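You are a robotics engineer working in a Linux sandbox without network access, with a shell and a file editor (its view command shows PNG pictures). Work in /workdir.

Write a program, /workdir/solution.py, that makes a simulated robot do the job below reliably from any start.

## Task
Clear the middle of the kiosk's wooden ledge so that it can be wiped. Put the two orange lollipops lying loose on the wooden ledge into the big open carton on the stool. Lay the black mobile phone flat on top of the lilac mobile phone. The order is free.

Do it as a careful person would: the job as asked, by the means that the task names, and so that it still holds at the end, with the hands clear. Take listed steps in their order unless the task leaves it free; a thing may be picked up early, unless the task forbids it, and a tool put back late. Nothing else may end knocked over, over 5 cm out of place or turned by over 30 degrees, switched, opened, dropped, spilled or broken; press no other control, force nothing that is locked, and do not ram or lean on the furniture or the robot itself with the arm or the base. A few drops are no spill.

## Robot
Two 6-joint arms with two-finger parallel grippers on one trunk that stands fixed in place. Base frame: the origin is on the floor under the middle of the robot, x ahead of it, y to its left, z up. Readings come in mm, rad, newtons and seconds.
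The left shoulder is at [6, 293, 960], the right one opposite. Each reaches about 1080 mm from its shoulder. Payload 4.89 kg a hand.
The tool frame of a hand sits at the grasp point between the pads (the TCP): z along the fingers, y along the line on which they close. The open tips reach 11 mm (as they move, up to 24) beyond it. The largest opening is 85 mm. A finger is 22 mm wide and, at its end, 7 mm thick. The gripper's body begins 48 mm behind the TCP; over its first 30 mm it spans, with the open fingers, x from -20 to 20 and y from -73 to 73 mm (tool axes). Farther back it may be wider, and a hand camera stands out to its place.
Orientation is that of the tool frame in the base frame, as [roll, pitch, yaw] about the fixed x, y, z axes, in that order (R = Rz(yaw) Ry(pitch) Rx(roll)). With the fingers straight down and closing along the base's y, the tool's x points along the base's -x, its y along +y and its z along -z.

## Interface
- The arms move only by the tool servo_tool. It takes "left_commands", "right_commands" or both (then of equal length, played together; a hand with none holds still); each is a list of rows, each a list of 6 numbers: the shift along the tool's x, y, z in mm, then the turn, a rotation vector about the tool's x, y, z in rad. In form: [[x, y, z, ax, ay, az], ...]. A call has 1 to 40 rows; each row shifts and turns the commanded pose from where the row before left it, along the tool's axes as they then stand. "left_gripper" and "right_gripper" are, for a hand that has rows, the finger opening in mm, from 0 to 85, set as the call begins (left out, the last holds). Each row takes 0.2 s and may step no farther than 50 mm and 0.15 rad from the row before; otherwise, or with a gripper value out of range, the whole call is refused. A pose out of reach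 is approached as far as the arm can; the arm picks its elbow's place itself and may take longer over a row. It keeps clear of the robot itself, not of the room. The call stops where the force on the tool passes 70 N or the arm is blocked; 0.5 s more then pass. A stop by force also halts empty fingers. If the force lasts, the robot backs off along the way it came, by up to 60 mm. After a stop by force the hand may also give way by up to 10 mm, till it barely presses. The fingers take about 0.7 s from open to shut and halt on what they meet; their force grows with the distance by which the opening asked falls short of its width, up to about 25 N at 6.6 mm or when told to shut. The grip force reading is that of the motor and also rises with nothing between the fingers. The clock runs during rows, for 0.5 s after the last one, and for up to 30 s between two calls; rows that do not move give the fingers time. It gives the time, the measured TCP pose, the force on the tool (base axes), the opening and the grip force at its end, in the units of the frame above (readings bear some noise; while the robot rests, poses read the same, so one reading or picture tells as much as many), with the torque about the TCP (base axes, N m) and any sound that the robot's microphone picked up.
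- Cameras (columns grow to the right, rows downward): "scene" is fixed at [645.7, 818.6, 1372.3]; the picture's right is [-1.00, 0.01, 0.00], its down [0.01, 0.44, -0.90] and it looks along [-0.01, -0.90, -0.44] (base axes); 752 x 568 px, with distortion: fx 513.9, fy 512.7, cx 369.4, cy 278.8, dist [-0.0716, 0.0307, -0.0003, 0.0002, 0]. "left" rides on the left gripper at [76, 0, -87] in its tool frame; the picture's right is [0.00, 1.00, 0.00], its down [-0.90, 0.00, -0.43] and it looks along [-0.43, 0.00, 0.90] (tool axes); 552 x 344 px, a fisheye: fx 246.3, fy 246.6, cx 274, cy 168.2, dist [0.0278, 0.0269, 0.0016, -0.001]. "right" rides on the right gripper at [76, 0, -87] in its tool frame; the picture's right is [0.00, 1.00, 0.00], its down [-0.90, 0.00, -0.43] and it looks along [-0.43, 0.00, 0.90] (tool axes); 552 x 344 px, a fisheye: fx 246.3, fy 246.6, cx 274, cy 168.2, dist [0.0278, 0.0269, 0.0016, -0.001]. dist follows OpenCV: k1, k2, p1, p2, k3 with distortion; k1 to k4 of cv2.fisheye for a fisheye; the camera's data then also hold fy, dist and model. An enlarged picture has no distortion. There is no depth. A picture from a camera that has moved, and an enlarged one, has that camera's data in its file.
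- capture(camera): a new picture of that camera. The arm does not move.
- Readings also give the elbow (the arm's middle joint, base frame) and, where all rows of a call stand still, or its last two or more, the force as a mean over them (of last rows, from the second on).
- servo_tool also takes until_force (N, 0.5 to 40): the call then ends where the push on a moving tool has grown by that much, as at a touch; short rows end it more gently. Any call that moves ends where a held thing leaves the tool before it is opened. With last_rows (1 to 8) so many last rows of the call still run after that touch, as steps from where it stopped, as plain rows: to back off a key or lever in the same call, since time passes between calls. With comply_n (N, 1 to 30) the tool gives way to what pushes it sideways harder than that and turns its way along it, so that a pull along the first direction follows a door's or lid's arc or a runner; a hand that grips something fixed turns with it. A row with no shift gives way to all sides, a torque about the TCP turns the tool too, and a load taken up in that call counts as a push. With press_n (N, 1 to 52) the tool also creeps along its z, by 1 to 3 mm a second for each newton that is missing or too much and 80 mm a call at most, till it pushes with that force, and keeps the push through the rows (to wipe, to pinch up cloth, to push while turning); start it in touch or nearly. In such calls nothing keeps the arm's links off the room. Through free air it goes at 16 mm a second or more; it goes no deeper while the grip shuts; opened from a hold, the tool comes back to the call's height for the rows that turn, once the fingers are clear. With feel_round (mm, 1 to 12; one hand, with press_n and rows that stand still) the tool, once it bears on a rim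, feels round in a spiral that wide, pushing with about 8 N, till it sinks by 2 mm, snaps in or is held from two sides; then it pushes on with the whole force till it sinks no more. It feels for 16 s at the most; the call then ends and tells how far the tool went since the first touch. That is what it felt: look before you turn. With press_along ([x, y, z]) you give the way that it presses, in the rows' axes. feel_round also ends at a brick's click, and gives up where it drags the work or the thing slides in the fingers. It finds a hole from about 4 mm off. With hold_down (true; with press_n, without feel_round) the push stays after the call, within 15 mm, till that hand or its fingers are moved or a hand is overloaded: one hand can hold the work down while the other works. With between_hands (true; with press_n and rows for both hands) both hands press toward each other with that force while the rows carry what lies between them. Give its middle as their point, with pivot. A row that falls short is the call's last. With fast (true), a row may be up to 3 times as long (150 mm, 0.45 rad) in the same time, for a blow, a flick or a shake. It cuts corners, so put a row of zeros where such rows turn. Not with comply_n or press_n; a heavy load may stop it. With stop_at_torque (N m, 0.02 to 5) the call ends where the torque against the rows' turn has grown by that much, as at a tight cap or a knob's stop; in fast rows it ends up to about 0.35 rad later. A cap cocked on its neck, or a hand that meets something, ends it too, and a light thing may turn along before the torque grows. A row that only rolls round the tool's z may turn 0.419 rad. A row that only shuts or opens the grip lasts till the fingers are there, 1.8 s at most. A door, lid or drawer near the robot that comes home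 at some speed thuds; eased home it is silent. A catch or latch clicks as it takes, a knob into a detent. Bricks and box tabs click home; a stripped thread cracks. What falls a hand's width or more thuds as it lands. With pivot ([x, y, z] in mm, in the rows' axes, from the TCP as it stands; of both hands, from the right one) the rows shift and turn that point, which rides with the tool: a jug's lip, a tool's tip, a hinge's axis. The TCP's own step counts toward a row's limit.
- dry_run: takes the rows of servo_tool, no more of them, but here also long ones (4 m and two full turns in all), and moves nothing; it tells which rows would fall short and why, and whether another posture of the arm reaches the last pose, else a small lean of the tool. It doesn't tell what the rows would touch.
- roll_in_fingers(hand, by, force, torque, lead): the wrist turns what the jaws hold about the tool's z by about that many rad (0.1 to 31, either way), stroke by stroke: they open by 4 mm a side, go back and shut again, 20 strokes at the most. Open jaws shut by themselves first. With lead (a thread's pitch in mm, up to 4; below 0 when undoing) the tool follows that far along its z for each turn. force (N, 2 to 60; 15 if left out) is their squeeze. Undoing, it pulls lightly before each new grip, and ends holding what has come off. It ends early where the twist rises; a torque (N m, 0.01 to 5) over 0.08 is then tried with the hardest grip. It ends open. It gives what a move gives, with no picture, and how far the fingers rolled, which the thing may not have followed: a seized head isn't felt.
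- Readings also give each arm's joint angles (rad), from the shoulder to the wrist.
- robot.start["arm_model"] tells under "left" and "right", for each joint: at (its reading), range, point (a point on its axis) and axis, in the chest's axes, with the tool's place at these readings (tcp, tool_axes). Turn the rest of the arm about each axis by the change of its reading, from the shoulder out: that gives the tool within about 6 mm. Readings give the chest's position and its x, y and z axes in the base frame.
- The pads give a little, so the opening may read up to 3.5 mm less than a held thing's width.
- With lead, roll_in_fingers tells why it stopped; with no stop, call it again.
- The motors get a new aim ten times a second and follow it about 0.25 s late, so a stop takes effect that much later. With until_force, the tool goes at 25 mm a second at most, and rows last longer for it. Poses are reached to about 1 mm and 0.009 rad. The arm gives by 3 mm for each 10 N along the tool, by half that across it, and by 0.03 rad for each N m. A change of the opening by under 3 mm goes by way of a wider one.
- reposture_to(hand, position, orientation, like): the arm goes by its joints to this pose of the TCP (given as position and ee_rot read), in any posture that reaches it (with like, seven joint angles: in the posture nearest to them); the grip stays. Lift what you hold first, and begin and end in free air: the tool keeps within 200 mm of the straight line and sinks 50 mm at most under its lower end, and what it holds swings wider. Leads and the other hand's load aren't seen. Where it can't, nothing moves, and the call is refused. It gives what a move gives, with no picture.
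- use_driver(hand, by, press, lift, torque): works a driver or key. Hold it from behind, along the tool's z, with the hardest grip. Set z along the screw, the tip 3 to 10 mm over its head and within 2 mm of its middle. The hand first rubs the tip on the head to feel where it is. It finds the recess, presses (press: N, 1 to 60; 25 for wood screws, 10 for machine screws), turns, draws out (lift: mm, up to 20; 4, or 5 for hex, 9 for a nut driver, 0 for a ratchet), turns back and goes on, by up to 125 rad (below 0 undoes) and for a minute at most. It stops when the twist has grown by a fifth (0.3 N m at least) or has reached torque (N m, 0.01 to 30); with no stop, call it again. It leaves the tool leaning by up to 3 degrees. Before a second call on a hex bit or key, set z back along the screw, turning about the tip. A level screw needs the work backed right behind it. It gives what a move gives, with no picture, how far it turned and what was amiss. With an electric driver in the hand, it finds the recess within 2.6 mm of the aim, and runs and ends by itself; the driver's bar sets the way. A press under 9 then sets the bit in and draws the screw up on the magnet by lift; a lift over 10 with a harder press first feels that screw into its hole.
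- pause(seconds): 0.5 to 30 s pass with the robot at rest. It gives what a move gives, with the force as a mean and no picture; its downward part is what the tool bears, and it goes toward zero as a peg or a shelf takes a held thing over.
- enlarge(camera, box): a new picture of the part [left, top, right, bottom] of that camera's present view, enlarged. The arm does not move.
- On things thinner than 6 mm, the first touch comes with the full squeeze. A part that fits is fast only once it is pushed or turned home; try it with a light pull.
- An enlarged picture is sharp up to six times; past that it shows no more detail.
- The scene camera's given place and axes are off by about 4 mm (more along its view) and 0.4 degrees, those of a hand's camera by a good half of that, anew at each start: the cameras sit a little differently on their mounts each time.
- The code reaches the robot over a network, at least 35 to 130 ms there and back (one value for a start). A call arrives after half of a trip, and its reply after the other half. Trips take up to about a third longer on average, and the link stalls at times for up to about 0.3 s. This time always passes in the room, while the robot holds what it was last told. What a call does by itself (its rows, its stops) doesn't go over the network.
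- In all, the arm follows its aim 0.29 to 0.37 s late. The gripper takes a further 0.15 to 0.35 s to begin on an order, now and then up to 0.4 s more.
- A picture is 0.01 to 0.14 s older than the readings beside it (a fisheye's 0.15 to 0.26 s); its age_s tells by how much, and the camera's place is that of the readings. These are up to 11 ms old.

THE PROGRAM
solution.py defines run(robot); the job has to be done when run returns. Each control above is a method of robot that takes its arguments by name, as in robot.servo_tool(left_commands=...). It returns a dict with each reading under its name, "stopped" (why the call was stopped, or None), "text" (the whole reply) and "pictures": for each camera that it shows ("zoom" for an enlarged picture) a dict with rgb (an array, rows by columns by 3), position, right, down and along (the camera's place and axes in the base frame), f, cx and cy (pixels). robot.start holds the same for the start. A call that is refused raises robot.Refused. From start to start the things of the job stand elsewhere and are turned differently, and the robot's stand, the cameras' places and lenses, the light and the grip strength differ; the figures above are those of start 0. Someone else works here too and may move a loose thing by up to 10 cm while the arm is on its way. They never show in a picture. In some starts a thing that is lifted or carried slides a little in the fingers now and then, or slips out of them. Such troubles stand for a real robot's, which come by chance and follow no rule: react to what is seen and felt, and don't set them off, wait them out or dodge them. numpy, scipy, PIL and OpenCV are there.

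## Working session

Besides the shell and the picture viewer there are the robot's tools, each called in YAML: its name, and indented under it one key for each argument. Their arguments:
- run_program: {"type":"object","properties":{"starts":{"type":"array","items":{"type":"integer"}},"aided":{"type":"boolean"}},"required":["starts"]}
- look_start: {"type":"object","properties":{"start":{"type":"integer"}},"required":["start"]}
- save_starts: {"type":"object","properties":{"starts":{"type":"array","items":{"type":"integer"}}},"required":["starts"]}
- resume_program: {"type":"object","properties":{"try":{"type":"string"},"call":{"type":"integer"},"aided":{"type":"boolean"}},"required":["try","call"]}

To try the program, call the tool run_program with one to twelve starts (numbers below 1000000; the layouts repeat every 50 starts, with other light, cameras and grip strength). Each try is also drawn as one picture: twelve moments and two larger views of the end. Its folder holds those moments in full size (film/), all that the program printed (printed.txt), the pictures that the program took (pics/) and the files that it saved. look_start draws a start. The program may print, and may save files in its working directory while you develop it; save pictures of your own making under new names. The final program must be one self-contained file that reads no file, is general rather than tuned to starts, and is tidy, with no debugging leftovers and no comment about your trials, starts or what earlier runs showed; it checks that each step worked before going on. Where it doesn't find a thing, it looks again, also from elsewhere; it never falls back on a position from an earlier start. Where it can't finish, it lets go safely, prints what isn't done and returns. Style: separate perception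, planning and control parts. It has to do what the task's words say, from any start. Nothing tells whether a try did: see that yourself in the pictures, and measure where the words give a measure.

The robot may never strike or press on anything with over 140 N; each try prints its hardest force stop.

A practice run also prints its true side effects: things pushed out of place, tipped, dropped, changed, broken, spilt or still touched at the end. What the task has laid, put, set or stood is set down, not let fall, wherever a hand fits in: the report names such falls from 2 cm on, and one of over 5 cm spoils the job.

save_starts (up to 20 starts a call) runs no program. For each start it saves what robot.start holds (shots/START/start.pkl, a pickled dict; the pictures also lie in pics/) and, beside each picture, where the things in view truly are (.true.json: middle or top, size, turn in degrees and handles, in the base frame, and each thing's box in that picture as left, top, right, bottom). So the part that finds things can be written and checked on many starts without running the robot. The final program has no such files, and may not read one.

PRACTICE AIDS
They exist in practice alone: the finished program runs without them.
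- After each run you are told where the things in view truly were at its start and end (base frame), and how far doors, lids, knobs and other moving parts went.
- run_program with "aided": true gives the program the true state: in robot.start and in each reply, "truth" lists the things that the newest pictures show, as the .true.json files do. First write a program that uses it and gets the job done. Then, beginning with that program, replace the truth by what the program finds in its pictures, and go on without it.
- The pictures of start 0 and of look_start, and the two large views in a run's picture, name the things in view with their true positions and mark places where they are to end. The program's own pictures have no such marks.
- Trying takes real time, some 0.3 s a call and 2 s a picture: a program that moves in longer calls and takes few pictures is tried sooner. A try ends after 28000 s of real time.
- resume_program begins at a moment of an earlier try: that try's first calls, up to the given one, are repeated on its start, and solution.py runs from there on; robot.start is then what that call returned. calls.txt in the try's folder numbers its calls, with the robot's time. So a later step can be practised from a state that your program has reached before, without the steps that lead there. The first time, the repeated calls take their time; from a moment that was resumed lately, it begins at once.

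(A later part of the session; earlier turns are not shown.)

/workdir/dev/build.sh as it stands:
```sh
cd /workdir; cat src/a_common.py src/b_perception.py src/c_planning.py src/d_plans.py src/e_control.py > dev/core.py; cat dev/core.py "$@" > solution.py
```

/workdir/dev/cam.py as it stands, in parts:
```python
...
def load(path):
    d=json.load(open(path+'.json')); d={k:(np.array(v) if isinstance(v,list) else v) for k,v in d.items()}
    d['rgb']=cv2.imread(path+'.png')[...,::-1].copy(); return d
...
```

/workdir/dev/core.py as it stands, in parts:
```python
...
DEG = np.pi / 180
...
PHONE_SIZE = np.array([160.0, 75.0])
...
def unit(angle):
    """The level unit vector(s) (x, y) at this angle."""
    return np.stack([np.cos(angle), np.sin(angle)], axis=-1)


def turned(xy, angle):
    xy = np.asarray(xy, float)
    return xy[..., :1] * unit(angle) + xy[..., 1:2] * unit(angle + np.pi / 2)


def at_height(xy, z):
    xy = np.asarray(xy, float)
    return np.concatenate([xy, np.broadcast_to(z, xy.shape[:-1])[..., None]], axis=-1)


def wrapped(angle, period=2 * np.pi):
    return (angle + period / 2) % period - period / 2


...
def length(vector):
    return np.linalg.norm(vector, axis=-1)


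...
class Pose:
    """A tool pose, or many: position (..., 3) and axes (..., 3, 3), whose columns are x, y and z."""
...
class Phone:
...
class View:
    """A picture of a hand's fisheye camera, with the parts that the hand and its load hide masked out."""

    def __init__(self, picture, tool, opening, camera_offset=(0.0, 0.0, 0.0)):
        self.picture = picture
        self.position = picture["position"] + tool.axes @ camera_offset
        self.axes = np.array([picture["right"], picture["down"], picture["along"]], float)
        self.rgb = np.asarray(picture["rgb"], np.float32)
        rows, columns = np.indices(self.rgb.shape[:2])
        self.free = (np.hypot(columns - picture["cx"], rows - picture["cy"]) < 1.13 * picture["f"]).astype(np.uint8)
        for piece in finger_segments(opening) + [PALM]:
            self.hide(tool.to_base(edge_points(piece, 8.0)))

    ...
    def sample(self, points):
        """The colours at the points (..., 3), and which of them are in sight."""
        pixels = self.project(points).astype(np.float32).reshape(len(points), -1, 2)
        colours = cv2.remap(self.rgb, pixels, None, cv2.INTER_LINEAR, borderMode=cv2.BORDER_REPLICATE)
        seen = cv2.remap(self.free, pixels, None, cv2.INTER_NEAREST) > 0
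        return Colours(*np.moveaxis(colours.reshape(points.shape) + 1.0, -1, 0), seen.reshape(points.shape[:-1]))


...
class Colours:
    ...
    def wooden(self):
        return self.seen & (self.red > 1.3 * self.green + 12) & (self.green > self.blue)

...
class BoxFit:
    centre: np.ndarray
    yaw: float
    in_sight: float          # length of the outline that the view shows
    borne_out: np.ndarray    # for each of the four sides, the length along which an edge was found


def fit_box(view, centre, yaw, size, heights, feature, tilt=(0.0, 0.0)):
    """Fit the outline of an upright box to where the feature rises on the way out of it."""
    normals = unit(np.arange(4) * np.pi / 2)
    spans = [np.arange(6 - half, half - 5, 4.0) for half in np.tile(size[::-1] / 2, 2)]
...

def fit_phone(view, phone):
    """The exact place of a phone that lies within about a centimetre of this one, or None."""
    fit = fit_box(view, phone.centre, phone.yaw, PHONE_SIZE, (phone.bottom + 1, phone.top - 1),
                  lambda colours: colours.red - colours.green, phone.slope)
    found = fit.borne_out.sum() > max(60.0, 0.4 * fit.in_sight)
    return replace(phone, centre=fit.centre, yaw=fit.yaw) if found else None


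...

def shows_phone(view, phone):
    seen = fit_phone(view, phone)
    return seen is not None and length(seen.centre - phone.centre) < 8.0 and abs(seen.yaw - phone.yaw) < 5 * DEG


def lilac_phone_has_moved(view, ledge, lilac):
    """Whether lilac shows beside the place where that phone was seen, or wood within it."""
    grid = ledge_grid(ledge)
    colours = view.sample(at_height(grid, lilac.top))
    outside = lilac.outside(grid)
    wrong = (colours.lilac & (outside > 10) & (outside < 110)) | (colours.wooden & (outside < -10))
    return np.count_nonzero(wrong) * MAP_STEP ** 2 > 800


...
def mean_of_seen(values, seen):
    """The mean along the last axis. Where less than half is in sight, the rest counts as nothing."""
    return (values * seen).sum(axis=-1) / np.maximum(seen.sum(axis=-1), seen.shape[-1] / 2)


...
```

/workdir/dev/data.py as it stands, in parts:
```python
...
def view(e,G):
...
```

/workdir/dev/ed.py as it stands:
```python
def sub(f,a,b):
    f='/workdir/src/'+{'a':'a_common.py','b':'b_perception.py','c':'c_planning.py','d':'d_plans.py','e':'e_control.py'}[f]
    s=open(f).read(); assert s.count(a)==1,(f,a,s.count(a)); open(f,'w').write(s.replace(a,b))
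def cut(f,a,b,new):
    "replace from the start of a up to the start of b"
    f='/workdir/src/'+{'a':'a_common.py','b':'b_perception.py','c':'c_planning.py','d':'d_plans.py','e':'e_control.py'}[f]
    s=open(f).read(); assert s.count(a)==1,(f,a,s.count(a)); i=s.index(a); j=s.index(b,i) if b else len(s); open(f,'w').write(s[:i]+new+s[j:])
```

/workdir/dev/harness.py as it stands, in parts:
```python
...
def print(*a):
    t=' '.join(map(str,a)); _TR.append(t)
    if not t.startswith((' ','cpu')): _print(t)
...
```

run_program:
  starts: [309,164,400,402,403,407,408,410]
  aided: true

```text
start 309: the program ran to its end; ended at 227 s after 112 calls; force stops 0; side effects: none; picture: runs/040_start309/film.png
truly, at the start (base frame, mm): lollipop middle [984.0, 191.0, 939.0], turned -15.0 degrees; big carton top [684.0, 86.0, 684.0], turned -80.0 degrees; lollipop middle [965.0, 147.0, 939.0], turned -30.0 degrees; mobile phone middle [1022.0, 30.0, 934.0], turned 88.0 degrees; mobile phone middle [989.0, -127.0, 934.0], turned -139.0 degrees
truly, at the end (base frame, mm): lollipop middle [668.0, 104.0, 694.0], turned 133.0 degrees; mobile phone middle [990.0, -128.0, 943.0], turned 51.0 degrees; mobile phone middle [989.0, -127.0, 934.0], turned -139.0 degrees; beige rag middle [752.0, 279.0, 923.0], its own corners [[676.0, 315.0, 807.0], [665.0, 233.0, 904.0], [824.0, 249.0, 879.0], [839.0, 299.0, 844.0]], 24% lying open
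truly, parts that move: brass door key turns from -35 (shut) to 100 (open) degrees: -0 at the start, -0 to -0 on the way, -0 at the end; steel door key turns from -35 (shut) to 100 (open) degrees: 0 at the start, 0 to 0 on the way, 0 at the end
Done: the middle of the ledge is clear.

start 164: the program ran to its end; ended at 286 s after 129 calls; force stops 0; side effects: none; picture: runs/040_start164/film.png
truly, at the start (base frame, mm): lollipop middle [984.0, 191.0, 939.0], turned -15.0 degrees; big carton top [684.0, 86.0, 684.0], turned -80.0 degrees; lollipop middle [965.0, 147.0, 939.0], turned -30.0 degrees; mobile phone middle [1028.0, 59.0, 934.0], turned 90.0 degrees; mobile phone middle [987.0, -171.0, 934.0], turned -93.0 degrees
truly, at the end (base frame, mm): mobile phone middle [988.0, -169.0, 943.0], turned 88.0 degrees; mobile phone middle [987.0, -171.0, 934.0], turned -93.0 degrees; beige rag middle [752.0, 279.0, 923.0], its own corners [[676.0, 315.0, 807.0], [665.0, 233.0, 904.0], [824.0, 249.0, 879.0], [840.0, 299.0, 844.0]], 24% lying open
truly, parts that move: brass door key turns from -35 (shut) to 100 (open) degrees: -0 at the start, -0 to -0 on the way, -0 at the end; steel door key turns from -35 (shut) to 100 (open) degrees: 0 at the start, 0 to 0 on the way, 0 at the end
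Setback: the thing is no longer where it was seen
Done: the middle of the ledge is clear.

start 400: the program ran to its end; ended at 191 s after 97 calls; force stops 0; side effects: none; picture: runs/040_start400/film.png
truly, at the start (base frame, mm): lollipop middle [934.0, 141.0, 939.0], turned -15.0 degrees; big carton top [634.0, 36.0, 684.0], turned -80.0 degrees; lollipop middle [915.0, 97.0, 939.0], turned -30.0 degrees; mobile phone middle [949.0, -109.0, 934.0], turned 110.0 degrees; mobile phone middle [945.0, -245.0, 934.0], turned -90.0 degrees; beige rag middle [702.0, 229.0, 923.0], its own corners [[626.0, 265.0, 807.0], [615.0, 183.0, 904.0], [774.0, 199.0, 879.0], [789.0, 249.0, 844.0]], 24% lying open; wrapped bonbon middle [896.0, -439.0, 1192.0], turned -95.0 degrees; wrapped bonbon middle [911.0, -429.0, 1166.0], turned 179.0 degrees
truly, at the end (base frame, mm): mobile phone middle [947.0, -246.0, 943.0], turned 90.0 degrees; mobile phone middle [945.0, -245.0, 934.0], turned -90.0 degrees; wrapped bonbon middle [896.0, -456.0, 1305.0], turned 90.0 degrees; wrapped bonbon middle [896.0, -439.0, 1192.0], turned -95.0 degrees; lollipop middle [937.0, 413.0, 1251.0], turned 3.0 degrees; lollipop middle [931.0, 420.0, 1238.0], turned -35.0 degrees; wrapped bonbon middle [903.0, -480.0, 1283.0], turned -54.0 degrees; wrapped bonbon middle [894.0, -519.0, 1279.0], turned -90.0 degrees; wrapped bonbon middle [898.0, -490.0, 1193.0], turned -87.0 degrees; wrapped bonbon middle [915.0, -445.0, 1283.0], turned 0.0 degrees; wrapped bonbon middle [900.0, -477.0, 1166.0], turned 101.0 degrees; beige rag middle [702.0, 229.0, 923.0], its own corners [[626.0, 265.0, 807.0], [615.0, 183.0, 904.0], [774.0, 199.0, 879.0], [789.0, 249.0, 844.0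]], 24% lying open; wrapped bonbon middle [911.0, -429.0, 1166.0], turned 179.0 degrees; lollipop middle [939.0, 498.0, 1237.0], turned 0.0 degrees; lollipop middle [932.0, 531.0, 1263.0], turned 18.0 degrees; lollipop middle [929.0, 402.0, 1145.0], turned 16.0 degrees
truly, parts that move: brass door key turns from -35 (shut) to 100 (open) degrees: -0 at the start, -0 to -0 on the way, -0 at the end; steel door key turns from -35 (shut) to 100 (open) degrees: 0 at the start, 0 to 0 on the way, 0 at the end
Done: the middle of the ledge is clear.

start 402: the program ran to its end; ended at 233 s after 111 calls; force stops 0; side effects: none; picture: runs/040_start402/film.png
truly, at the start (base frame, mm): lollipop middle [934.0, 141.0, 939.0], turned -15.0 degrees; big carton top [634.0, 36.0, 684.0], turned -80.0 degrees; lollipop middle [915.0, 97.0, 939.0], turned -30.0 degrees; mobile phone middle [910.0, -66.0, 934.0], turned -166.0 degrees; mobile phone middle [945.0, -245.0, 934.0], turned -90.0 degrees
truly, at the end (base frame, mm): lollipop middle [681.0, -33.0, 694.0], turned -7.0 degrees; mobile phone middle [945.0, -246.0, 943.0], turned 91.0 degrees; mobile phone middle [945.0, -245.0, 934.0], turned -90.0 degrees; wrapped bonbon middle [896.0, -456.0, 1305.0], turned 90.0 degrees; wrapped bonbon middle [896.0, -439.0, 1192.0], turned -95.0 degrees; lollipop middle [937.0, 413.0, 1251.0], turned 3.0 degrees; lollipop middle [931.0, 420.0, 1238.0], turned -35.0 degrees; wrapped bonbon middle [903.0, -480.0, 1283.0], turned -54.0 degrees; wrapped bonbon middle [898.0, -490.0, 1193.0], turned -87.0 degrees; wrapped bonbon middle [915.0, -445.0, 1283.0], turned 0.0 degrees; wrapped bonbon middle [900.0, -477.0, 1166.0], turned 101.0 degrees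; beige rag middle [702.0, 229.0, 923.0], its own corners [[626.0, 265.0, 807.0], [615.0, 183.0, 904.0], [774.0, 199.0, 879.0], [789.0, 249.0, 844.0]], 24% lying open; wrapped bonbon middle [911.0, -429.0, 1166.0], turned 179.0 degrees; lollipop middle [929.0, 402.0, 1145.0], turned 16.0 degrees; lollipop middle [935.0, 435.0, 1124.0], turned 22.0 degrees
truly, parts that move: brass door key turns from -35 (shut) to 100 (open) degrees: -0 at the start, -0 to -0 on the way, -0 at the end; steel door key turns from -35 (shut) to 100 (open) degrees: 0 at the start, 0 to 0 on the way, 0 at the end
Done: the middle of the ledge is clear.

start 403: the program ran to its end; ended at 256 s after 126 calls; force stops 0; side effects: none; picture: runs/040_start403/film.png
truly, at the start (base frame, mm): lollipop middle [934.0, 191.0, 939.0], turned -15.0 degrees; big carton top [634.0, 86.0, 684.0], turned -80.0 degrees; lollipop middle [915.0, 148.0, 939.0], turned -30.0 degrees; mobile phone middle [932.0, -5.0, 934.0], turned 26.0 degrees; mobile phone middle [945.0, -195.0, 934.0], turned -90.0 degrees
truly, at the end (base frame, mm): mobile phone middle [945.0, -202.0, 943.0], turned 82.0 degrees; mobile phone middle [946.0, -207.0, 934.0], turned -97.0 degrees; wrapped bonbon middle [896.0, -406.0, 1305.0], turned 90.0 degrees; wrapped bonbon middle [896.0, -389.0, 1192.0], turned -95.0 degrees; wrapped bonbon middle [903.0, -430.0, 1283.0], turned -54.0 degrees; wrapped bonbon middle [898.0, -440.0, 1193.0], turned -87.0 degrees; beige rag middle [702.0, 279.0, 923.0], its own corners [[626.0, 315.0, 807.0], [615.0, 233.0, 904.0], [774.0, 249.0, 879.0], [789.0, 300.0, 844.0]], 24% lying open; wrapped bonbon middle [900.0, -426.0, 1166.0], turned 101.0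 degrees; wrapped bonbon middle [915.0, -395.0, 1283.0], turned 0.0 degrees; wrapped bonbon middle [911.0, -379.0, 1166.0], turned 179.0 degrees; wrapped bonbon middle [906.0, -490.0, 1195.0], turned -61.0 degrees; lollipop middle [929.0, 452.0, 1145.0], turned 16.0 degrees; wrapped bonbon middle [934.0, -427.0, 1304.0], turned 25.0 degrees; wrapped bonbon middle [933.0, -397.0, 1189.0], turned 157.0 degrees; lollipop middle [939.0, 548.0, 1237.0], turned 0.0 degrees; wrapped bonbon middle [928.0, -456.0, 1187.0], turned 46.0 degrees
truly, parts that move: brass door key turns from -35 (shut) to 100 (open) degrees: -0 at the start, -0 to -0 on the way, -0 at the end; steel door key turns from -35 (shut) to 100 (open) degrees: 0 at the start, 0 to 0 on the way, 0 at the end
Done: the middle of the ledge is clear.

start 407: the program ran to its end; ended at 241 s after 124 calls; force stops 0; side effects: none; picture: runs/040_start407/film.png
truly, at the start (base frame, mm): lollipop middle [934.0, 191.0, 939.0], turned -15.0 degrees; big carton top [634.0, 86.0, 684.0], turned -80.0 degrees; lollipop middle [915.0, 147.0, 939.0], turned -30.0 degrees; mobile phone middle [963.0, -43.0, 934.0], turned -159.0 degrees; mobile phone middle [945.0, -195.0, 934.0], turned -90.0 degrees; beige rag middle [702.0, 279.0, 923.0], its own corners [[626.0, 315.0, 807.0], [615.0, 233.0, 904.0], [774.0, 249.0, 879.0], [789.0, 299.0, 844.0]], 24% lying open; wrapped bonbon middle [896.0, -389.0, 1192.0], turned -95.0 degrees; wrapped bonbon middle [911.0, -379.0, 1166.0], turned 179.0 degrees; wrapped bonbon middle [896.0, -406.0, 1305.0], turned 90.0 degrees; wrapped bonbon middle [900.0, -427.0, 1166.0], turned 101.0 degrees; wrapped bonbon middle [915.0, -395.0, 1283.0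], turned 0.0 degrees; wrapped bonbon middle [898.0, -440.0, 1193.0], turned -87.0 degrees; wrapped bonbon middle [903.0, -430.0, 1283.0], turned -54.0 degrees
truly, at the end (base frame, mm): lollipop middle [667.0, 108.0, 694.0], turned 23.0 degrees; mobile phone middle [946.0, -195.0, 943.0], turned -92.0 degrees; mobile phone middle [945.0, -195.0, 934.0], turned -90.0 degrees; wrapped bonbon middle [896.0, -406.0, 1305.0], turned 90.0 degrees; wrapped bonbon middle [894.0, -469.0, 1279.0], turned -90.0 degrees; wrapped bonbon middle [896.0, -389.0, 1192.0], turned -95.0 degrees; wrapped bonbon middle [903.0, -430.0, 1283.0], turned -54.0 degrees; beige rag middle [702.0, 279.0, 923.0], its own corners [[626.0, 315.0, 807.0], [615.0, 233.0, 904.0], [774.0, 249.0, 879.0], [789.0, 299.0, 844.0]], 24% lying open; wrapped bonbon middle [898.0, -440.0, 1193.0], turned -87.0 degrees; lollipop middle [937.0, 463.0, 1251.0], turned 3.0 degrees; wrapped bonbon middle [915.0, -395.0, 1283.0], turned 0.0 degrees; lollipop middle [931.0, 470.0, 1238.0], turned -35.0 degrees; wrapped bonbon middle [911.0, -379.0, 1166.0], turned 179.0 degrees; lollipop middle [929.0, 452.0, 1145.0], turned 16.0 degrees; lollipop middle [957.0, 464.0, 1224.0], turned 25.0 degrees
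truly, parts that move: brass door key turns from -35 (shut) to 100 (open) degrees: -0 at the start, -0 to -0 on the way, -0 at the end; steel door key turns from -35 (shut) to 100 (open) degrees: 0 at the start, 0 to 0 on the way, 0 at the end
Setback: the thing is no longer where it was seen
Done: the middle of the ledge is clear.

start 408: the program ran to its end; ended at 220 s after 113 calls; force stops 0; side effects: none; picture: runs/040_start408/film.png
truly, at the start (base frame, mm): lollipop middle [934.0, 141.0, 939.0], turned -15.0 degrees; big carton top [634.0, 36.0, 684.0], turned -80.0 degrees; lollipop middle [915.0, 98.0, 939.0], turned -30.0 degrees; mobile phone middle [928.0, -89.0, 934.0], turned -171.0 degrees; mobile phone middle [945.0, -245.0, 934.0], turned -90.0 degrees
truly, at the end (base frame, mm): mobile phone middle [944.0, -243.0, 943.0], turned 87.0 degrees; mobile phone middle [945.0, -245.0, 934.0], turned -90.0 degrees; wrapped bonbon middle [896.0, -456.0, 1305.0], turned 90.0 degrees; wrapped bonbon middle [896.0, -439.0, 1192.0], turned -95.0 degrees; lollipop middle [937.0, 413.0, 1251.0], turned 3.0 degrees; lollipop middle [931.0, 421.0, 1238.0], turned -35.0 degrees; wrapped bonbon middle [903.0, -480.0, 1283.0], turned -54.0 degrees; wrapped bonbon middle [898.0, -490.0, 1193.0], turned -87.0 degrees; beige rag middle [702.0, 229.0, 923.0], its own corners [[626.0, 265.0, 807.0], [615.0, 183.0, 904.0], [774.0, 199.0, 879.0], [789.0, 250.0, 844.0]], 24% lying open; wrapped bonbon middle [915.0, -445.0, 1283.0], turned 0.0 degrees; wrapped bonbon middle [911.0, -429.0, 1166.0], turned 179.0 degrees; lollipop middle [929.0, 402.0, 1145.0], turned 16.0 degrees; lollipop middle [935.0, 435.0, 1124.0], turned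 22.0 degrees
truly, parts that move: brass door key turns from -35 (shut) to 100 (open) degrees: -0 at the start, -0 to -0 on the way, -0 at the end; steel door key turns from -35 (shut) to 100 (open) degrees: 0 at the start, 0 to 0 on the way, 0 at the end
Done: the middle of the ledge is clear.

start 410: the program ran to its end; ended at 219 s after 110 calls; force stops 0; side effects: none; picture: runs/040_start410/film.png
truly, at the start (base frame, mm): lollipop middle [934.0, 141.0, 939.0], turned -15.0 degrees; big carton top [634.0, 36.0, 684.0], turned -80.0 degrees; lollipop middle [915.0, 97.0, 939.0], turned -30.0 degrees; mobile phone middle [911.0, -91.0, 934.0], turned 12.0 degrees; mobile phone middle [945.0, -245.0, 934.0], turned -90.0 degrees; wrapped bonbon middle [896.0, -439.0, 1192.0], turned -95.0 degrees; wrapped bonbon middle [911.0, -429.0, 1166.0], turned 179.0 degrees
truly, at the end (base frame, mm): mobile phone middle [946.0, -247.0, 943.0], turned -92.0 degrees; mobile phone middle [945.0, -245.0, 934.0], turned -90.0 degrees; wrapped bonbon middle [896.0, -456.0, 1305.0], turned 90.0 degrees; wrapped bonbon middle [896.0, -439.0, 1192.0], turned -95.0 degrees; lollipop middle [937.0, 413.0, 1251.0], turned 3.0 degrees; lollipop middle [931.0, 420.0, 1238.0], turned -35.0 degrees; wrapped bonbon middle [903.0, -480.0, 1283.0], turned -54.0 degrees; wrapped bonbon middle [898.0, -490.0, 1193.0], turned -87.0 degrees; beige rag middle [702.0, 229.0, 923.0], its own corners [[626.0, 265.0, 807.0], [615.0, 183.0, 904.0], [774.0, 199.0, 879.0], [789.0, 249.0, 844.0]], 24% lying open; wrapped bonbon middle [915.0, -445.0, 1283.0], turned 0.0 degrees; wrapped bonbon middle [911.0, -429.0, 1166.0], turned 179.0 degrees; lollipop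 middle [929.0, 402.0, 1145.0], turned 16.0 degrees; lollipop middle [935.0, 435.0, 1124.0], turned 22.0 degrees
truly, parts that move: brass door key turns from -35 (shut) to 100 (open) degrees: -0 at the start, -0 to -0 on the way, -0 at the end; steel door key turns from -35 (shut) to 100 (open) degrees: 0 at the start, 0 to 0 on the way, 0 at the end
Done: the middle of the ledge is clear.
```

```bash
cd /workdir && sed -n '/phone_step/,$p' runs/040_start403/trace.txt | sed "s/('lol[^)]*),\? \?//g" | cut -c1-230
```

```text
 LOOK 14 views_from<survey_ledge<phone_step [('mob', 932, -5, 934, 26, 0), ('mob', 945, -195, 934, -90, 0)]
    find_lollipops []
    find_lilac_phone (945,-196,0.1,930)
    find_black_phone (932,-6,-64.2,930)
  #74 t161.4 right rows26 {} [923.8, -10.8, 1007.9] w 85.3 gf 0.0 F [-0.9, -0.1, 0.1]  []
  #75 t162.7 right rows1 {'right_gripper': 65.0} [923.8, -10.8, 1008.0] w 65.0 gf 0.1 F [-0.5, -0.2, 0.4]  []
 LOOK 15 come_down<slide_phone<phone_step [('mob', 932, -5, 934, 26, 0), ('mob', 945, -195, 934, -90, 0)]
    shows_phone True
  #78 t165.5 right rows4 {} [935.2, -5.2, 967.1] w 65.0 gf 0.0 F [-0.3, 0.3, 0.6]  []
  #79 t167.6 right rows5 {'until_force': 4.0} [935.6, -6.4, 959.4] w 65.0 gf 0.3 F [0.4, 0.5, 1.9] row 5 (right hand): the force on the tool changed by as muc []
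 LOOK 16 come_down<slide_phone<phone_step [('mob', 949, -59, 934, 26, 0), ('mob', 945, -195, 934, -90, 0)]
    shows_phone True
  #82 t173.5 right rows20 {'press_n': 14.0} [959.3, -63.8, 955.8] w 68.0 gf 7.4 F [-1.6, 1.8, 13.5]  []
  #83 t175.0 right rows4 {} [959.8, -64.9, 959.2] w 65.1 gf 0.6 F [-1.1, 0, 2.4] row 4 (right hand): the held thing left the tool; the comma []
  #84 t176.3 right rows3 {} [958.6, -65, 970.2] w 65.1 gf 0.0 F [-0.7, 0.2, 0.7]  []
  #85 t177.8 right rows4 {} [959.1, -63, 999.4] w 65.1 gf 0.1 F [0.3, -0.2, 0.1]  []
  #86 t182.9 right rows22 {} [873.6, -108.9, 1069.0] w 65.1 gf 0.0 F [-0.4, 0, 0.7]  []
  #87 t184.5 right rows1 {'right_gripper': 85.0} [873.7, -108.9, 1069.0] w 85.1 gf 0.1 F [0.8, 0.3, -0.2]  []
 LOOK 17 views_from<survey_ledge<phone_step [('mob', 994, -101, 934, 50, 0), ('mob', 946, -207, 934, -97, 0)]
    find_lollipops []
    find_lilac_phone (946,-208,-7.2,930)
    find_black_phone (994,-101,-40.3,930)
  #90 t193.0 right rows25 {} [995.6, -99.6, 1004.8] w 85.1 gf 0.0 F [0.1, -0.1, -0.5]  []
 LOOK 18 come_down<slide_phone<phone_step [('mob', 994, -101, 934, 50, 0), ('mob', 946, -207, 934, -97, 0)]
    shows_phone True
  #93 t195.7 right rows4 {} [995.2, -100.5, 962.2] w 85.1 gf 0.0 F [0.7, -1, -0.6]  []
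  #94 t197.6 right rows5 {'until_force': 4.0} [994.2, -100.3, 954.4] w 85.1 gf 0.1 F [0.2, -0.3, 0.3] row 5 (right hand): the force on the tool changed by as muc []
 LOOK 19 come_down<slide_phone<phone_step [('mob', 994, -101, 934, 50, 0), ('mob', 946, -207, 934, -97, 0)]
    shows_phone True
  #97 t202.9 right rows17 {'press_n': 14.0} [973.6, -91.5, 954.0] w 85.9 gf 2.6 F [3.4, 1.2, 13.4]  []
  #98 t204.4 right rows4 {} [973.8, -90.5, 959.6] w 85.2 gf 0.1 F [0.1, 0.6, 0.6]  []
  #99 t205.9 right rows4 {} [972.9, -89.8, 990.3] w 85.2 gf 0.1 F [-0.5, -0.5, 0.3]  []
  #100 t211.0 right rows22 {} [873.3, -109.3, 1068.5] w 85.2 gf 0.0 F [-0.3, 0.1, 0.5]  []
 LOOK 20 views_from<survey_ledge<phone_step [('mob', 973, -95, 934, 72, 0), ('mob', 946, -207, 934, -97, 0)]
    find_lollipops []
    find_lilac_phone (946,-208,-7.3,930)
    find_black_phone (973,-95,-17.9,930)
  #103 t219.7 right rows28 {} [962.8, -98.1, 994.7] w 85.2 gf 0.0 F [-0.9, -0.4, 0.5]  []
 LOOK 21 come_down<take<carry_phone [('mob', 973, -95, 934, 72, 0), ('mob', 946, -207, 934, -97, 0)]
    shows_phone True
  #106 t222.1 right rows3 {} [971.1, -94.1, 962.3] w 85.2 gf 0.1 F [0.2, 0.2, 0.9]  []
  #107 t224.7 right rows9 {'until_force': 4.0} [972.1, -95.6, 944.2] w 85.2 gf 0.4 F [-0.1, 0.3, 1.9] row 9 (right hand): the force on the tool changed by as muc []
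 LOOK 22 come_down<take<carry_phone [('mob', 973, -95, 934, 72, 0), ('mob', 946, -207, 934, -97, 0)]
    shows_phone True
  #110 t226.8 right rows1 {} [971.3, -94.4, 947.3] w 85.2 gf 0.0 F [0.5, -0.9, -0.6]  []
  #111 t228.9 right rows1 {'right_gripper': 0.0} [971.2, -94.4, 948.7] w 74.7 gf 42.0 F [-2, -0.6, 2.3]  []
  #113 t231.5 right rows4 {} [971.8, -93.8, 971.8] w 74.7 gf 41.8 F [-0.3, 0, -2.1]  []
  #114 t233.7 right rows7 {} [943.5, -204.1, 972.3] w 74.7 gf 41.3 F [0.2, -0.6, -1.7]  []
 LOOK 23 carry_phone<phone_step<persist [('mob', 945, -204, 954, 83, 1), ('mob', 946, -207, 934, -97, 0)]
    lilac_phone_has_moved False
  #117 t236.9 right rows10 {'until_force': 5.0} [943.5, -201.8, 961.8] w 74.7 gf 41.2 F [0.1, -0.4, 0.6] row 8 (right hand): the force on the tool changed by as muc []
  #119 t238.9 right rows1 {} [942.5, -202.1, 961.6] w 74.7 gf 41.3 F [0.4, 0.5, -1.2]  []
  #120 t240.2 right rows1 {'right_gripper': 80.0} [942.8, -202.1, 961.7] w 80.3 gf 0.0 F [0, 0.4, 0.4]  []
  #121 t242.2 right rows6 {} [943.8, -202.1, 998.3] w 80.3 gf 0.1 F [0.1, 1.3, 0.1]  []
  #122 t248.3 right rows27 {} [873.2, -109.1, 1068.7] w 80.3 gf 0.0 F [0.4, 0.8, -0.2]  []
  #123 t249.6 right rows1 {'right_gripper': 85.0} [873.2, -109.1, 1068.7] w 85.0 gf 0.0 F [-0.8, -0.5, -0.1]  []
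 LOOK 24 views_from<survey_ledge<phone_step [('mob', 945, -202, 943, 82, 0), ('mob', 946, -207, 934, -97, 0)]
    find_lollipops []
    find_lilac_phone None
    find_black_phone (944,-202,-7.8,939)
  #126 t256.3 right rows20 {} [490.6, -391.1, 1259.7] w 85.0 gf 0.1 F [0.9, 0.6, 0.0]  []
Done: the middle of the ledge is clear.
cpu 14.873833886
```

```bash
cd /workdir && cat dev/lg.py; cat dev/t5.py; python3 dev/lg.py dev/o1.png 2 760 040_start403:15,16
```

```text
import sys,pickle,cv2,numpy as np
# usage: lg.py out cols width run:idx,idx ...
out,cols,w=sys.argv[1],int(sys.argv[2]),int(sys.argv[3]); ims=[]
for a in sys.argv[4:]:
    r,ii=a.split(':'); L=pickle.load(open(f'runs/{r}/log.pkl','rb'))
    for i in (range(len(L)) if ii=='all' else map(int,ii.split(','))):
        e=L[i]; im=np.asarray(e['picture']['rgb'])[...,::-1].astype(np.uint8).copy()
        im=cv2.resize(im,(w,im.shape[0]*w//im.shape[1]),interpolation=cv2.INTER_CUBIC if w>im.shape[1] else cv2.INTER_AREA)
        cv2.putText(im,f'{r}:{i} {e["tag"]}',(3,12),0,.4,(0,255,255)); ims.append(im)
        z=e['axes'][:,2]
        if ii!='all': print(r,i,e['position'].round(),'lean',round(np.degrees(np.arccos(-z[2]))),'head',round(np.degrees(np.arctan2(z[1],z[0]))),'y',e['axes'][:,1].round(2),'cam',np.round(e['picture']['position']))
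while len(ims)%cols: ims.append(ims[0]*0)
cv2.imwrite(out,np.vstack([np.hstack(ims[k:k+cols]) for k in range(0,len(ims),cols)]))
import sys,pickle,time,json; sys.path.insert(0,'dev')
exec(open('dev/core.py').read())
np.set_printoptions(suppress=True,precision=1,linewidth=200)
def scene_of(s):
    st=pickle.load(open(f'shots/{s}/start.pkl','rb')); R=Arm('right',st); L=Arm('left',st)
    t=json.load(open(f'shots/{s}/pics/000_scene.true.json'))['things']
    o=np.array(t[1]['top'][:2])-[634,36]
    ph=[Phone(np.array(x['centre'][:2]),wrapped((x['yaw']+90)*DEG,np.pi)) for x in t[3:5]]
    return R,L,o,Scene(Carton(np.array([547,20])+o,9.8*DEG),Ledge(850+o[0],-308+o[1]),ph[0],ph[1],[])
def play(R,L,o,sc,rng):
    t0=time.time(); vis=[]; out=f'{o} lilac({sc.lilac.centre[0]-o[0]:.0f},{sc.lilac.centre[1]-o[1]:.0f},{sc.lilac.yaw/DEG:.0f})'; ok=False
    for k in range(8):
        out+=f' ({sc.black.centre[0]-o[0]:.0f},{sc.black.centre[1]-o[1]:.0f},{sc.black.yaw/DEG:.0f})'
        k=plan_phone_step(R,L,sc,vis,False)
        if k is None: out+=' FAIL'; break
        if not isinstance(k,Stroke): out+=f' TAKE lean{k.laying.lean/DEG:.0f} {"A" if k.laying.camera_ahead else "B"} cost{k.laying.cost:.1f}'; ok=True; break
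        vis.append(sc.black)
        a,b=k.path[0],k.path[-1]; turn=Rotation.from_matrix(b.axes@a.axes.T).as_rotvec()[2]
        c=b.to_base(a.to_tool(at_height(sc.black.centre,939))[None])[0,:2]
        out+=f' {k.arm.name[0]}{k.opening:.0f}/{np.degrees(np.arccos(-a.axes[2,2])):.0f}'
        sc.black=Phone(c+rng.normal(0,2,2),sc.black.yaw+turn*rng.uniform(.7,1))
    return ok,len(vis),out+f' t{time.time()-t0:.1f}'
if __name__=='__main__':
    rng=np.random.default_rng(0)
    for s in map(int,sys.argv[1:]): print(s,play(*scene_of(s),rng)[2],flush=True)
040_start403 15 [ 924.  -11. 1008.] lean 22 head -2 y [0.04 1.   0.  ] cam [ 821.   -6. 1061.]
040_start403 16 [936.  -6. 959.] lean 22 head -3 y [ 0.04  1.   -0.  ] cam [ 832.   -2. 1011.]
```

View /workdir/dev/o1.png

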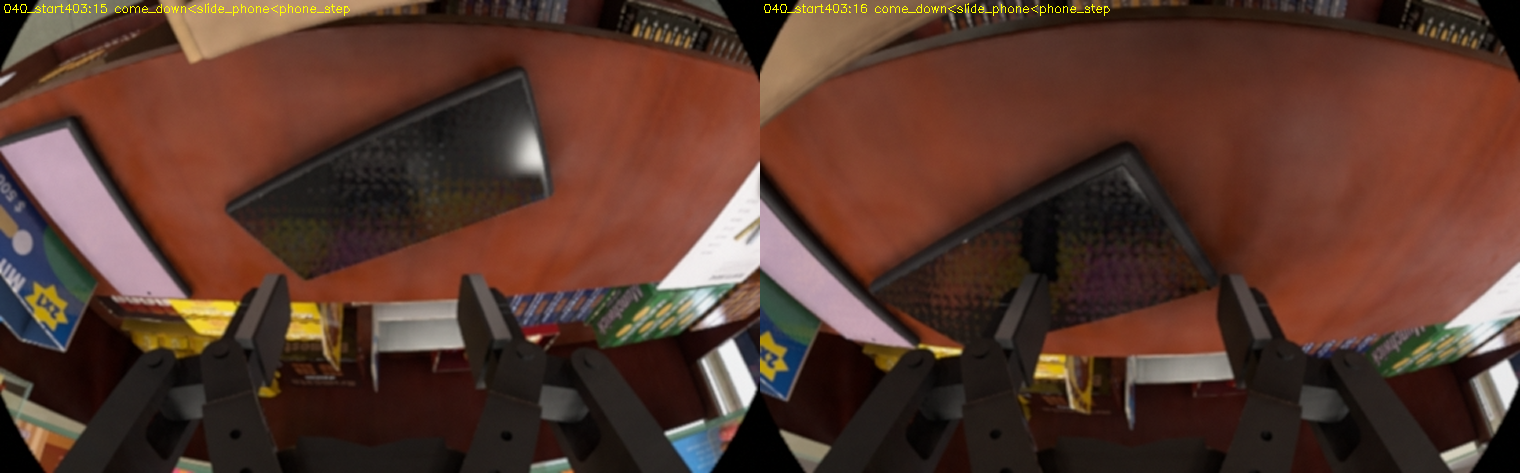

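```bash
cd /workdir && cat > dev/t40.py <<'E'
import sys,pickle,glob; sys.path.insert(0,'dev')
exec(open('dev/core.py').read())
def wood_share(view,phone):
    along,across=np.meshgrid(np.arange(58,71,3.),np.arange(-28,29,4.))
    out=[]
    for way in(-1,1):
        c=view.sample(at_height(phone.centre+turned(np.stack([way*along,across],-1),phone.yaw),phone.top))
        out.append(float(mean_of_seen(c.wooden.ravel(),c.seen.ravel())))
    return max(out)
rows=[]
for f in sorted(glob.glob('runs/0[2-4]*/log.pkl')):
    for i,e in enumerate(pickle.load(open(f,'rb'))):
        for n,a,r in e.get('found',[]):
            if n!='shows_phone' or 'camera_offset' not in e: continue
            v=View(e['picture'],Pose(e['position'],e['axes']),e['opening'],e['camera_offset']); ph=Phone(**a[0][1])
            t=[np.array(x['centre'][:2]) for x in e['truth'] if x['name']=='mobile phone']
            err=min(length(x-ph.centre) for x in t) if t else -1
            sh=[]
            for d in(-60,-40,-25,-15,15,25,40,60):
                p=replace(ph,centre=ph.centre+d*unit(wrapped(ph.yaw,np.pi))); sh.append((bool(shows_phone(v,p)),wood_share(v,p)))
            rows.append((f[5:-8],i,err,bool(shows_phone(v,ph)),wood_share(v,ph),sh))
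pickle.dump(rows,open('dev/t40.pkl','wb'))
ok=[r for r in rows if 0<=r[2]<6]; print(len(rows),len(ok))
print('in place: not shown',sum(not r[3] for r in ok),'wood top',[(r[0],r[1],round(r[4],2)) for r in sorted(ok,key=lambda r:-r[4])[:12]])
print('moved:',[(r[0],r[1],round(r[2]),r[3],round(r[4],2)) for r in rows if r[2]>=10 and r[3]])
S=np.array([r[5] for r in ok],float)
print('shift passes old',S[...,0].mean(0).round(2))
for th in(.5,.6,.7,.8): print(th,(S[...,0]*(S[...,1]<th)).mean(0).round(2))
E
python3 dev/t40.py
```

```text
565 536
in place: not shown 14 wood top [('028_start159', 16, 0.99), ('031_start159', 16, 0.93), ('027_start109', 16, 0.88), ('029_start159', 16, 0.85), ('036_start209', 18, 0.85), ('038_start209', 4, 0.85), ('038_start209', 25, 0.85), ('039_start209', 16, 0.85), ('026_start59', 16, 0.83), ('023_start17', 15, 0.8), ('027_start127', 16, 0.8), ('027_start127', 22, 0.8)]
moved: [('040_start403', 16, 56, True, 1.0)]
shift passes old [0.56 0.74 0.8  0.07 0.38 0.76 0.69 0.49]
0.5 [0.42 0.48 0.4  0.04 0.22 0.22 0.31 0.29]
0.6 [0.43 0.5  0.42 0.04 0.26 0.24 0.35 0.31]
0.7 [0.44 0.52 0.46 0.06 0.31 0.29 0.36 0.34]
0.8 [0.46 0.53 0.49 0.07 0.33 0.35 0.39 0.36]
```

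```bash
cd /workdir && cat > dev/t41.py <<'E'
import sys,pickle,glob; sys.path.insert(0,'dev')
exec(open('dev/core.py').read())
def fb(view,phone): return fit_box(view, phone.centre, phone.yaw, PHONE_SIZE, (phone.bottom + 1, phone.top - 1), lambda colours: colours.red - colours.green, phone.slope)
rows=[]; D=np.arange(-160,161,20)
for f in sorted(glob.glob('runs/0[2-4]*/log.pkl')):
    for i,e in enumerate(pickle.load(open(f,'rb'))):
        for n,a,r in e.get('found',[]):
            if n!='shows_phone' or 'camera_offset' not in e: continue
            v=View(e['picture'],Pose(e['position'],e['axes']),e['opening'],e['camera_offset']); ph=Phone(**a[0][1])
            t=[np.array(x['centre'][:2]) for x in e['truth'] if x['name']=='mobile phone']
            err=min(length(x-ph.centre) for x in t) if t else -1
            if not 0<=err<6: continue
            u=unit(wrapped(ph.yaw,np.pi)); F=[fb(v,replace(ph,centre=ph.centre+d*u)) for d in D]
            rows.append((f[5:-8],i,e['position'][2],np.array([[(x.centre-ph.centre)@u,length(x.centre-ph.centre-d*u),abs(x.yaw-ph.yaw)/DEG,x.in_sight,*x.borne_out] for x,d in zip(F,D)])))
pickle.dump(rows,open('dev/t41.pkl','wb'))
E
python3 dev/t41.py; cat > dev/t42.py <<'E'
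import pickle,numpy as np
np.set_printoptions(suppress=True,precision=2,linewidth=200)
rows=pickle.load(open('dev/t41.pkl','rb')); A=np.array([r[3] for r in rows]); b=A[...,4:].sum(-1); s=A[...,3]
old=(b>np.maximum(60,.4*s))&(A[...,1]<8)&(A[...,2]<5)
print('old',old[:,4:13].mean(0)); print([(r[0],r[1],round(r[2])) for r,o in zip(rows,old[:,8]) if not o])
for w in(0,.25,.5):
  for bonus in(8,16,24,32):
    sc=b-w*s; new=np.array([old[:,k]&(sc[:,k]+bonus>=sc[:,k-4:k+5].max(1)) for k in range(4,13)]).T
    print(w,bonus,new.mean(0),(old[:,8]&~new[:,4]).sum())
E
python3 dev/t42.py
```

```text
old [0.44 0.56 0.74 0.65 0.97 0.74 0.69 0.49 0.3 ]
[('022_start14', 47, 994), ('027_start127', 16, 954), ('027_start127', 19, 954), ('027_start127', 22, 954), ('027_start127', 25, 954), ('027_start127', 28, 954), ('027_start127', 31, 954), ('027_start127', 34, 954), ('027_start127', 37, 954), ('027_start127', 40, 954), ('027_start127', 43, 954), ('038_start209', 47, 1006), ('038_start214', 15, 954), ('039_start309', 29, 946)]
0 8 [0.   0.   0.   0.   0.93 0.01 0.   0.01 0.02] 26
0 16 [0.   0.   0.   0.   0.95 0.01 0.01 0.01 0.02] 13
0 24 [0.   0.   0.   0.01 0.96 0.04 0.02 0.01 0.03] 8
0 32 [0.   0.   0.01 0.02 0.96 0.07 0.04 0.02 0.03] 5
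0.25 8 [0.   0.   0.   0.   0.95 0.   0.   0.   0.  ] 14
0.25 16 [0.   0.   0.   0.01 0.96 0.01 0.   0.   0.  ] 8
0.25 24 [0.   0.   0.01 0.02 0.97 0.02 0.   0.01 0.  ] 4
0.25 32 [0.   0.   0.01 0.04 0.97 0.04 0.01 0.01 0.  ] 3
0.5 8 [0.   0.   0.01 0.01 0.94 0.01 0.   0.   0.  ] 19
0.5 16 [0.   0.   0.01 0.02 0.96 0.01 0.   0.   0.  ] 10
0.5 24 [0.   0.01 0.01 0.03 0.97 0.01 0.   0.   0.  ] 4
0.5 32 [0.01 0.01 0.03 0.05 0.97 0.02 0.   0.   0.  ] 3
```

```bash
cd /workdir && python3 - <<'E'
import sys; sys.path.insert(0,'dev')
from ed import *
sub('b','''    borne_out: np.ndarray    # for each of the four sides, the length along which an edge was found
''','''    borne_out: np.ndarray    # for each of the four sides, the length along which an edge was found

    @property
    def score(self):
        return self.borne_out.sum() - self.in_sight / 4
''')
sub('b','''def fit_phone(view, phone):
    """The exact place of a phone that lies within about a centimetre of this one, or None."""
    fit = fit_box(view, phone.centre, phone.yaw, PHONE_SIZE, (phone.bottom + 1, phone.top - 1),
                  lambda colours: colours.red - colours.green, phone.slope)
''','''def fit_phone_edges(view, phone):
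    return fit_box(view, phone.centre, phone.yaw, PHONE_SIZE, (phone.bottom + 1, phone.top - 1),
                   lambda colours: colours.red - colours.green, phone.slope)


def fit_phone(view, phone):
    """The exact place of a phone that lies within about a centimetre of this one, or None."""
    fit = fit_phone_edges(view, phone)
''')
cut('b','def shows_phone(view, phone):','def lilac_phone_has_moved','''def shows_phone(view, phone):
    """Whether the phone is still in its place. Its long edges would also fit if it had been moved along them."""
    seen = fit_phone(view, phone)
    if seen is None or length(seen.centre - phone.centre) > 8.0 or abs(seen.yaw - phone.yaw) > 5 * DEG:
        return False
    rivals = [replace(phone, centre=phone.centre + shift * unit(phone.yaw)) for shift in range(-100, 101, 20)]
    return max(fit_phone_edges(view, rival).score for rival in rivals) <= fit_phone_edges(view, phone).score + 32.0


''')
E
sh dev/build.sh dev/harness.py; python3 dev/t40.py 2>&1 | head -4 | cut -c1-200
```

```text
565 536
in place: not shown 17 wood top [('028_start159', 16, 0.99), ('031_start159', 16, 0.93), ('027_start109', 16, 0.88), ('029_start159', 16, 0.85), ('036_start209', 18, 0.85), ('038_start209', 4, 0.85), 
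moved: []
shift passes old [0.   0.01 0.03 0.01 0.04 0.04 0.01 0.01]
```

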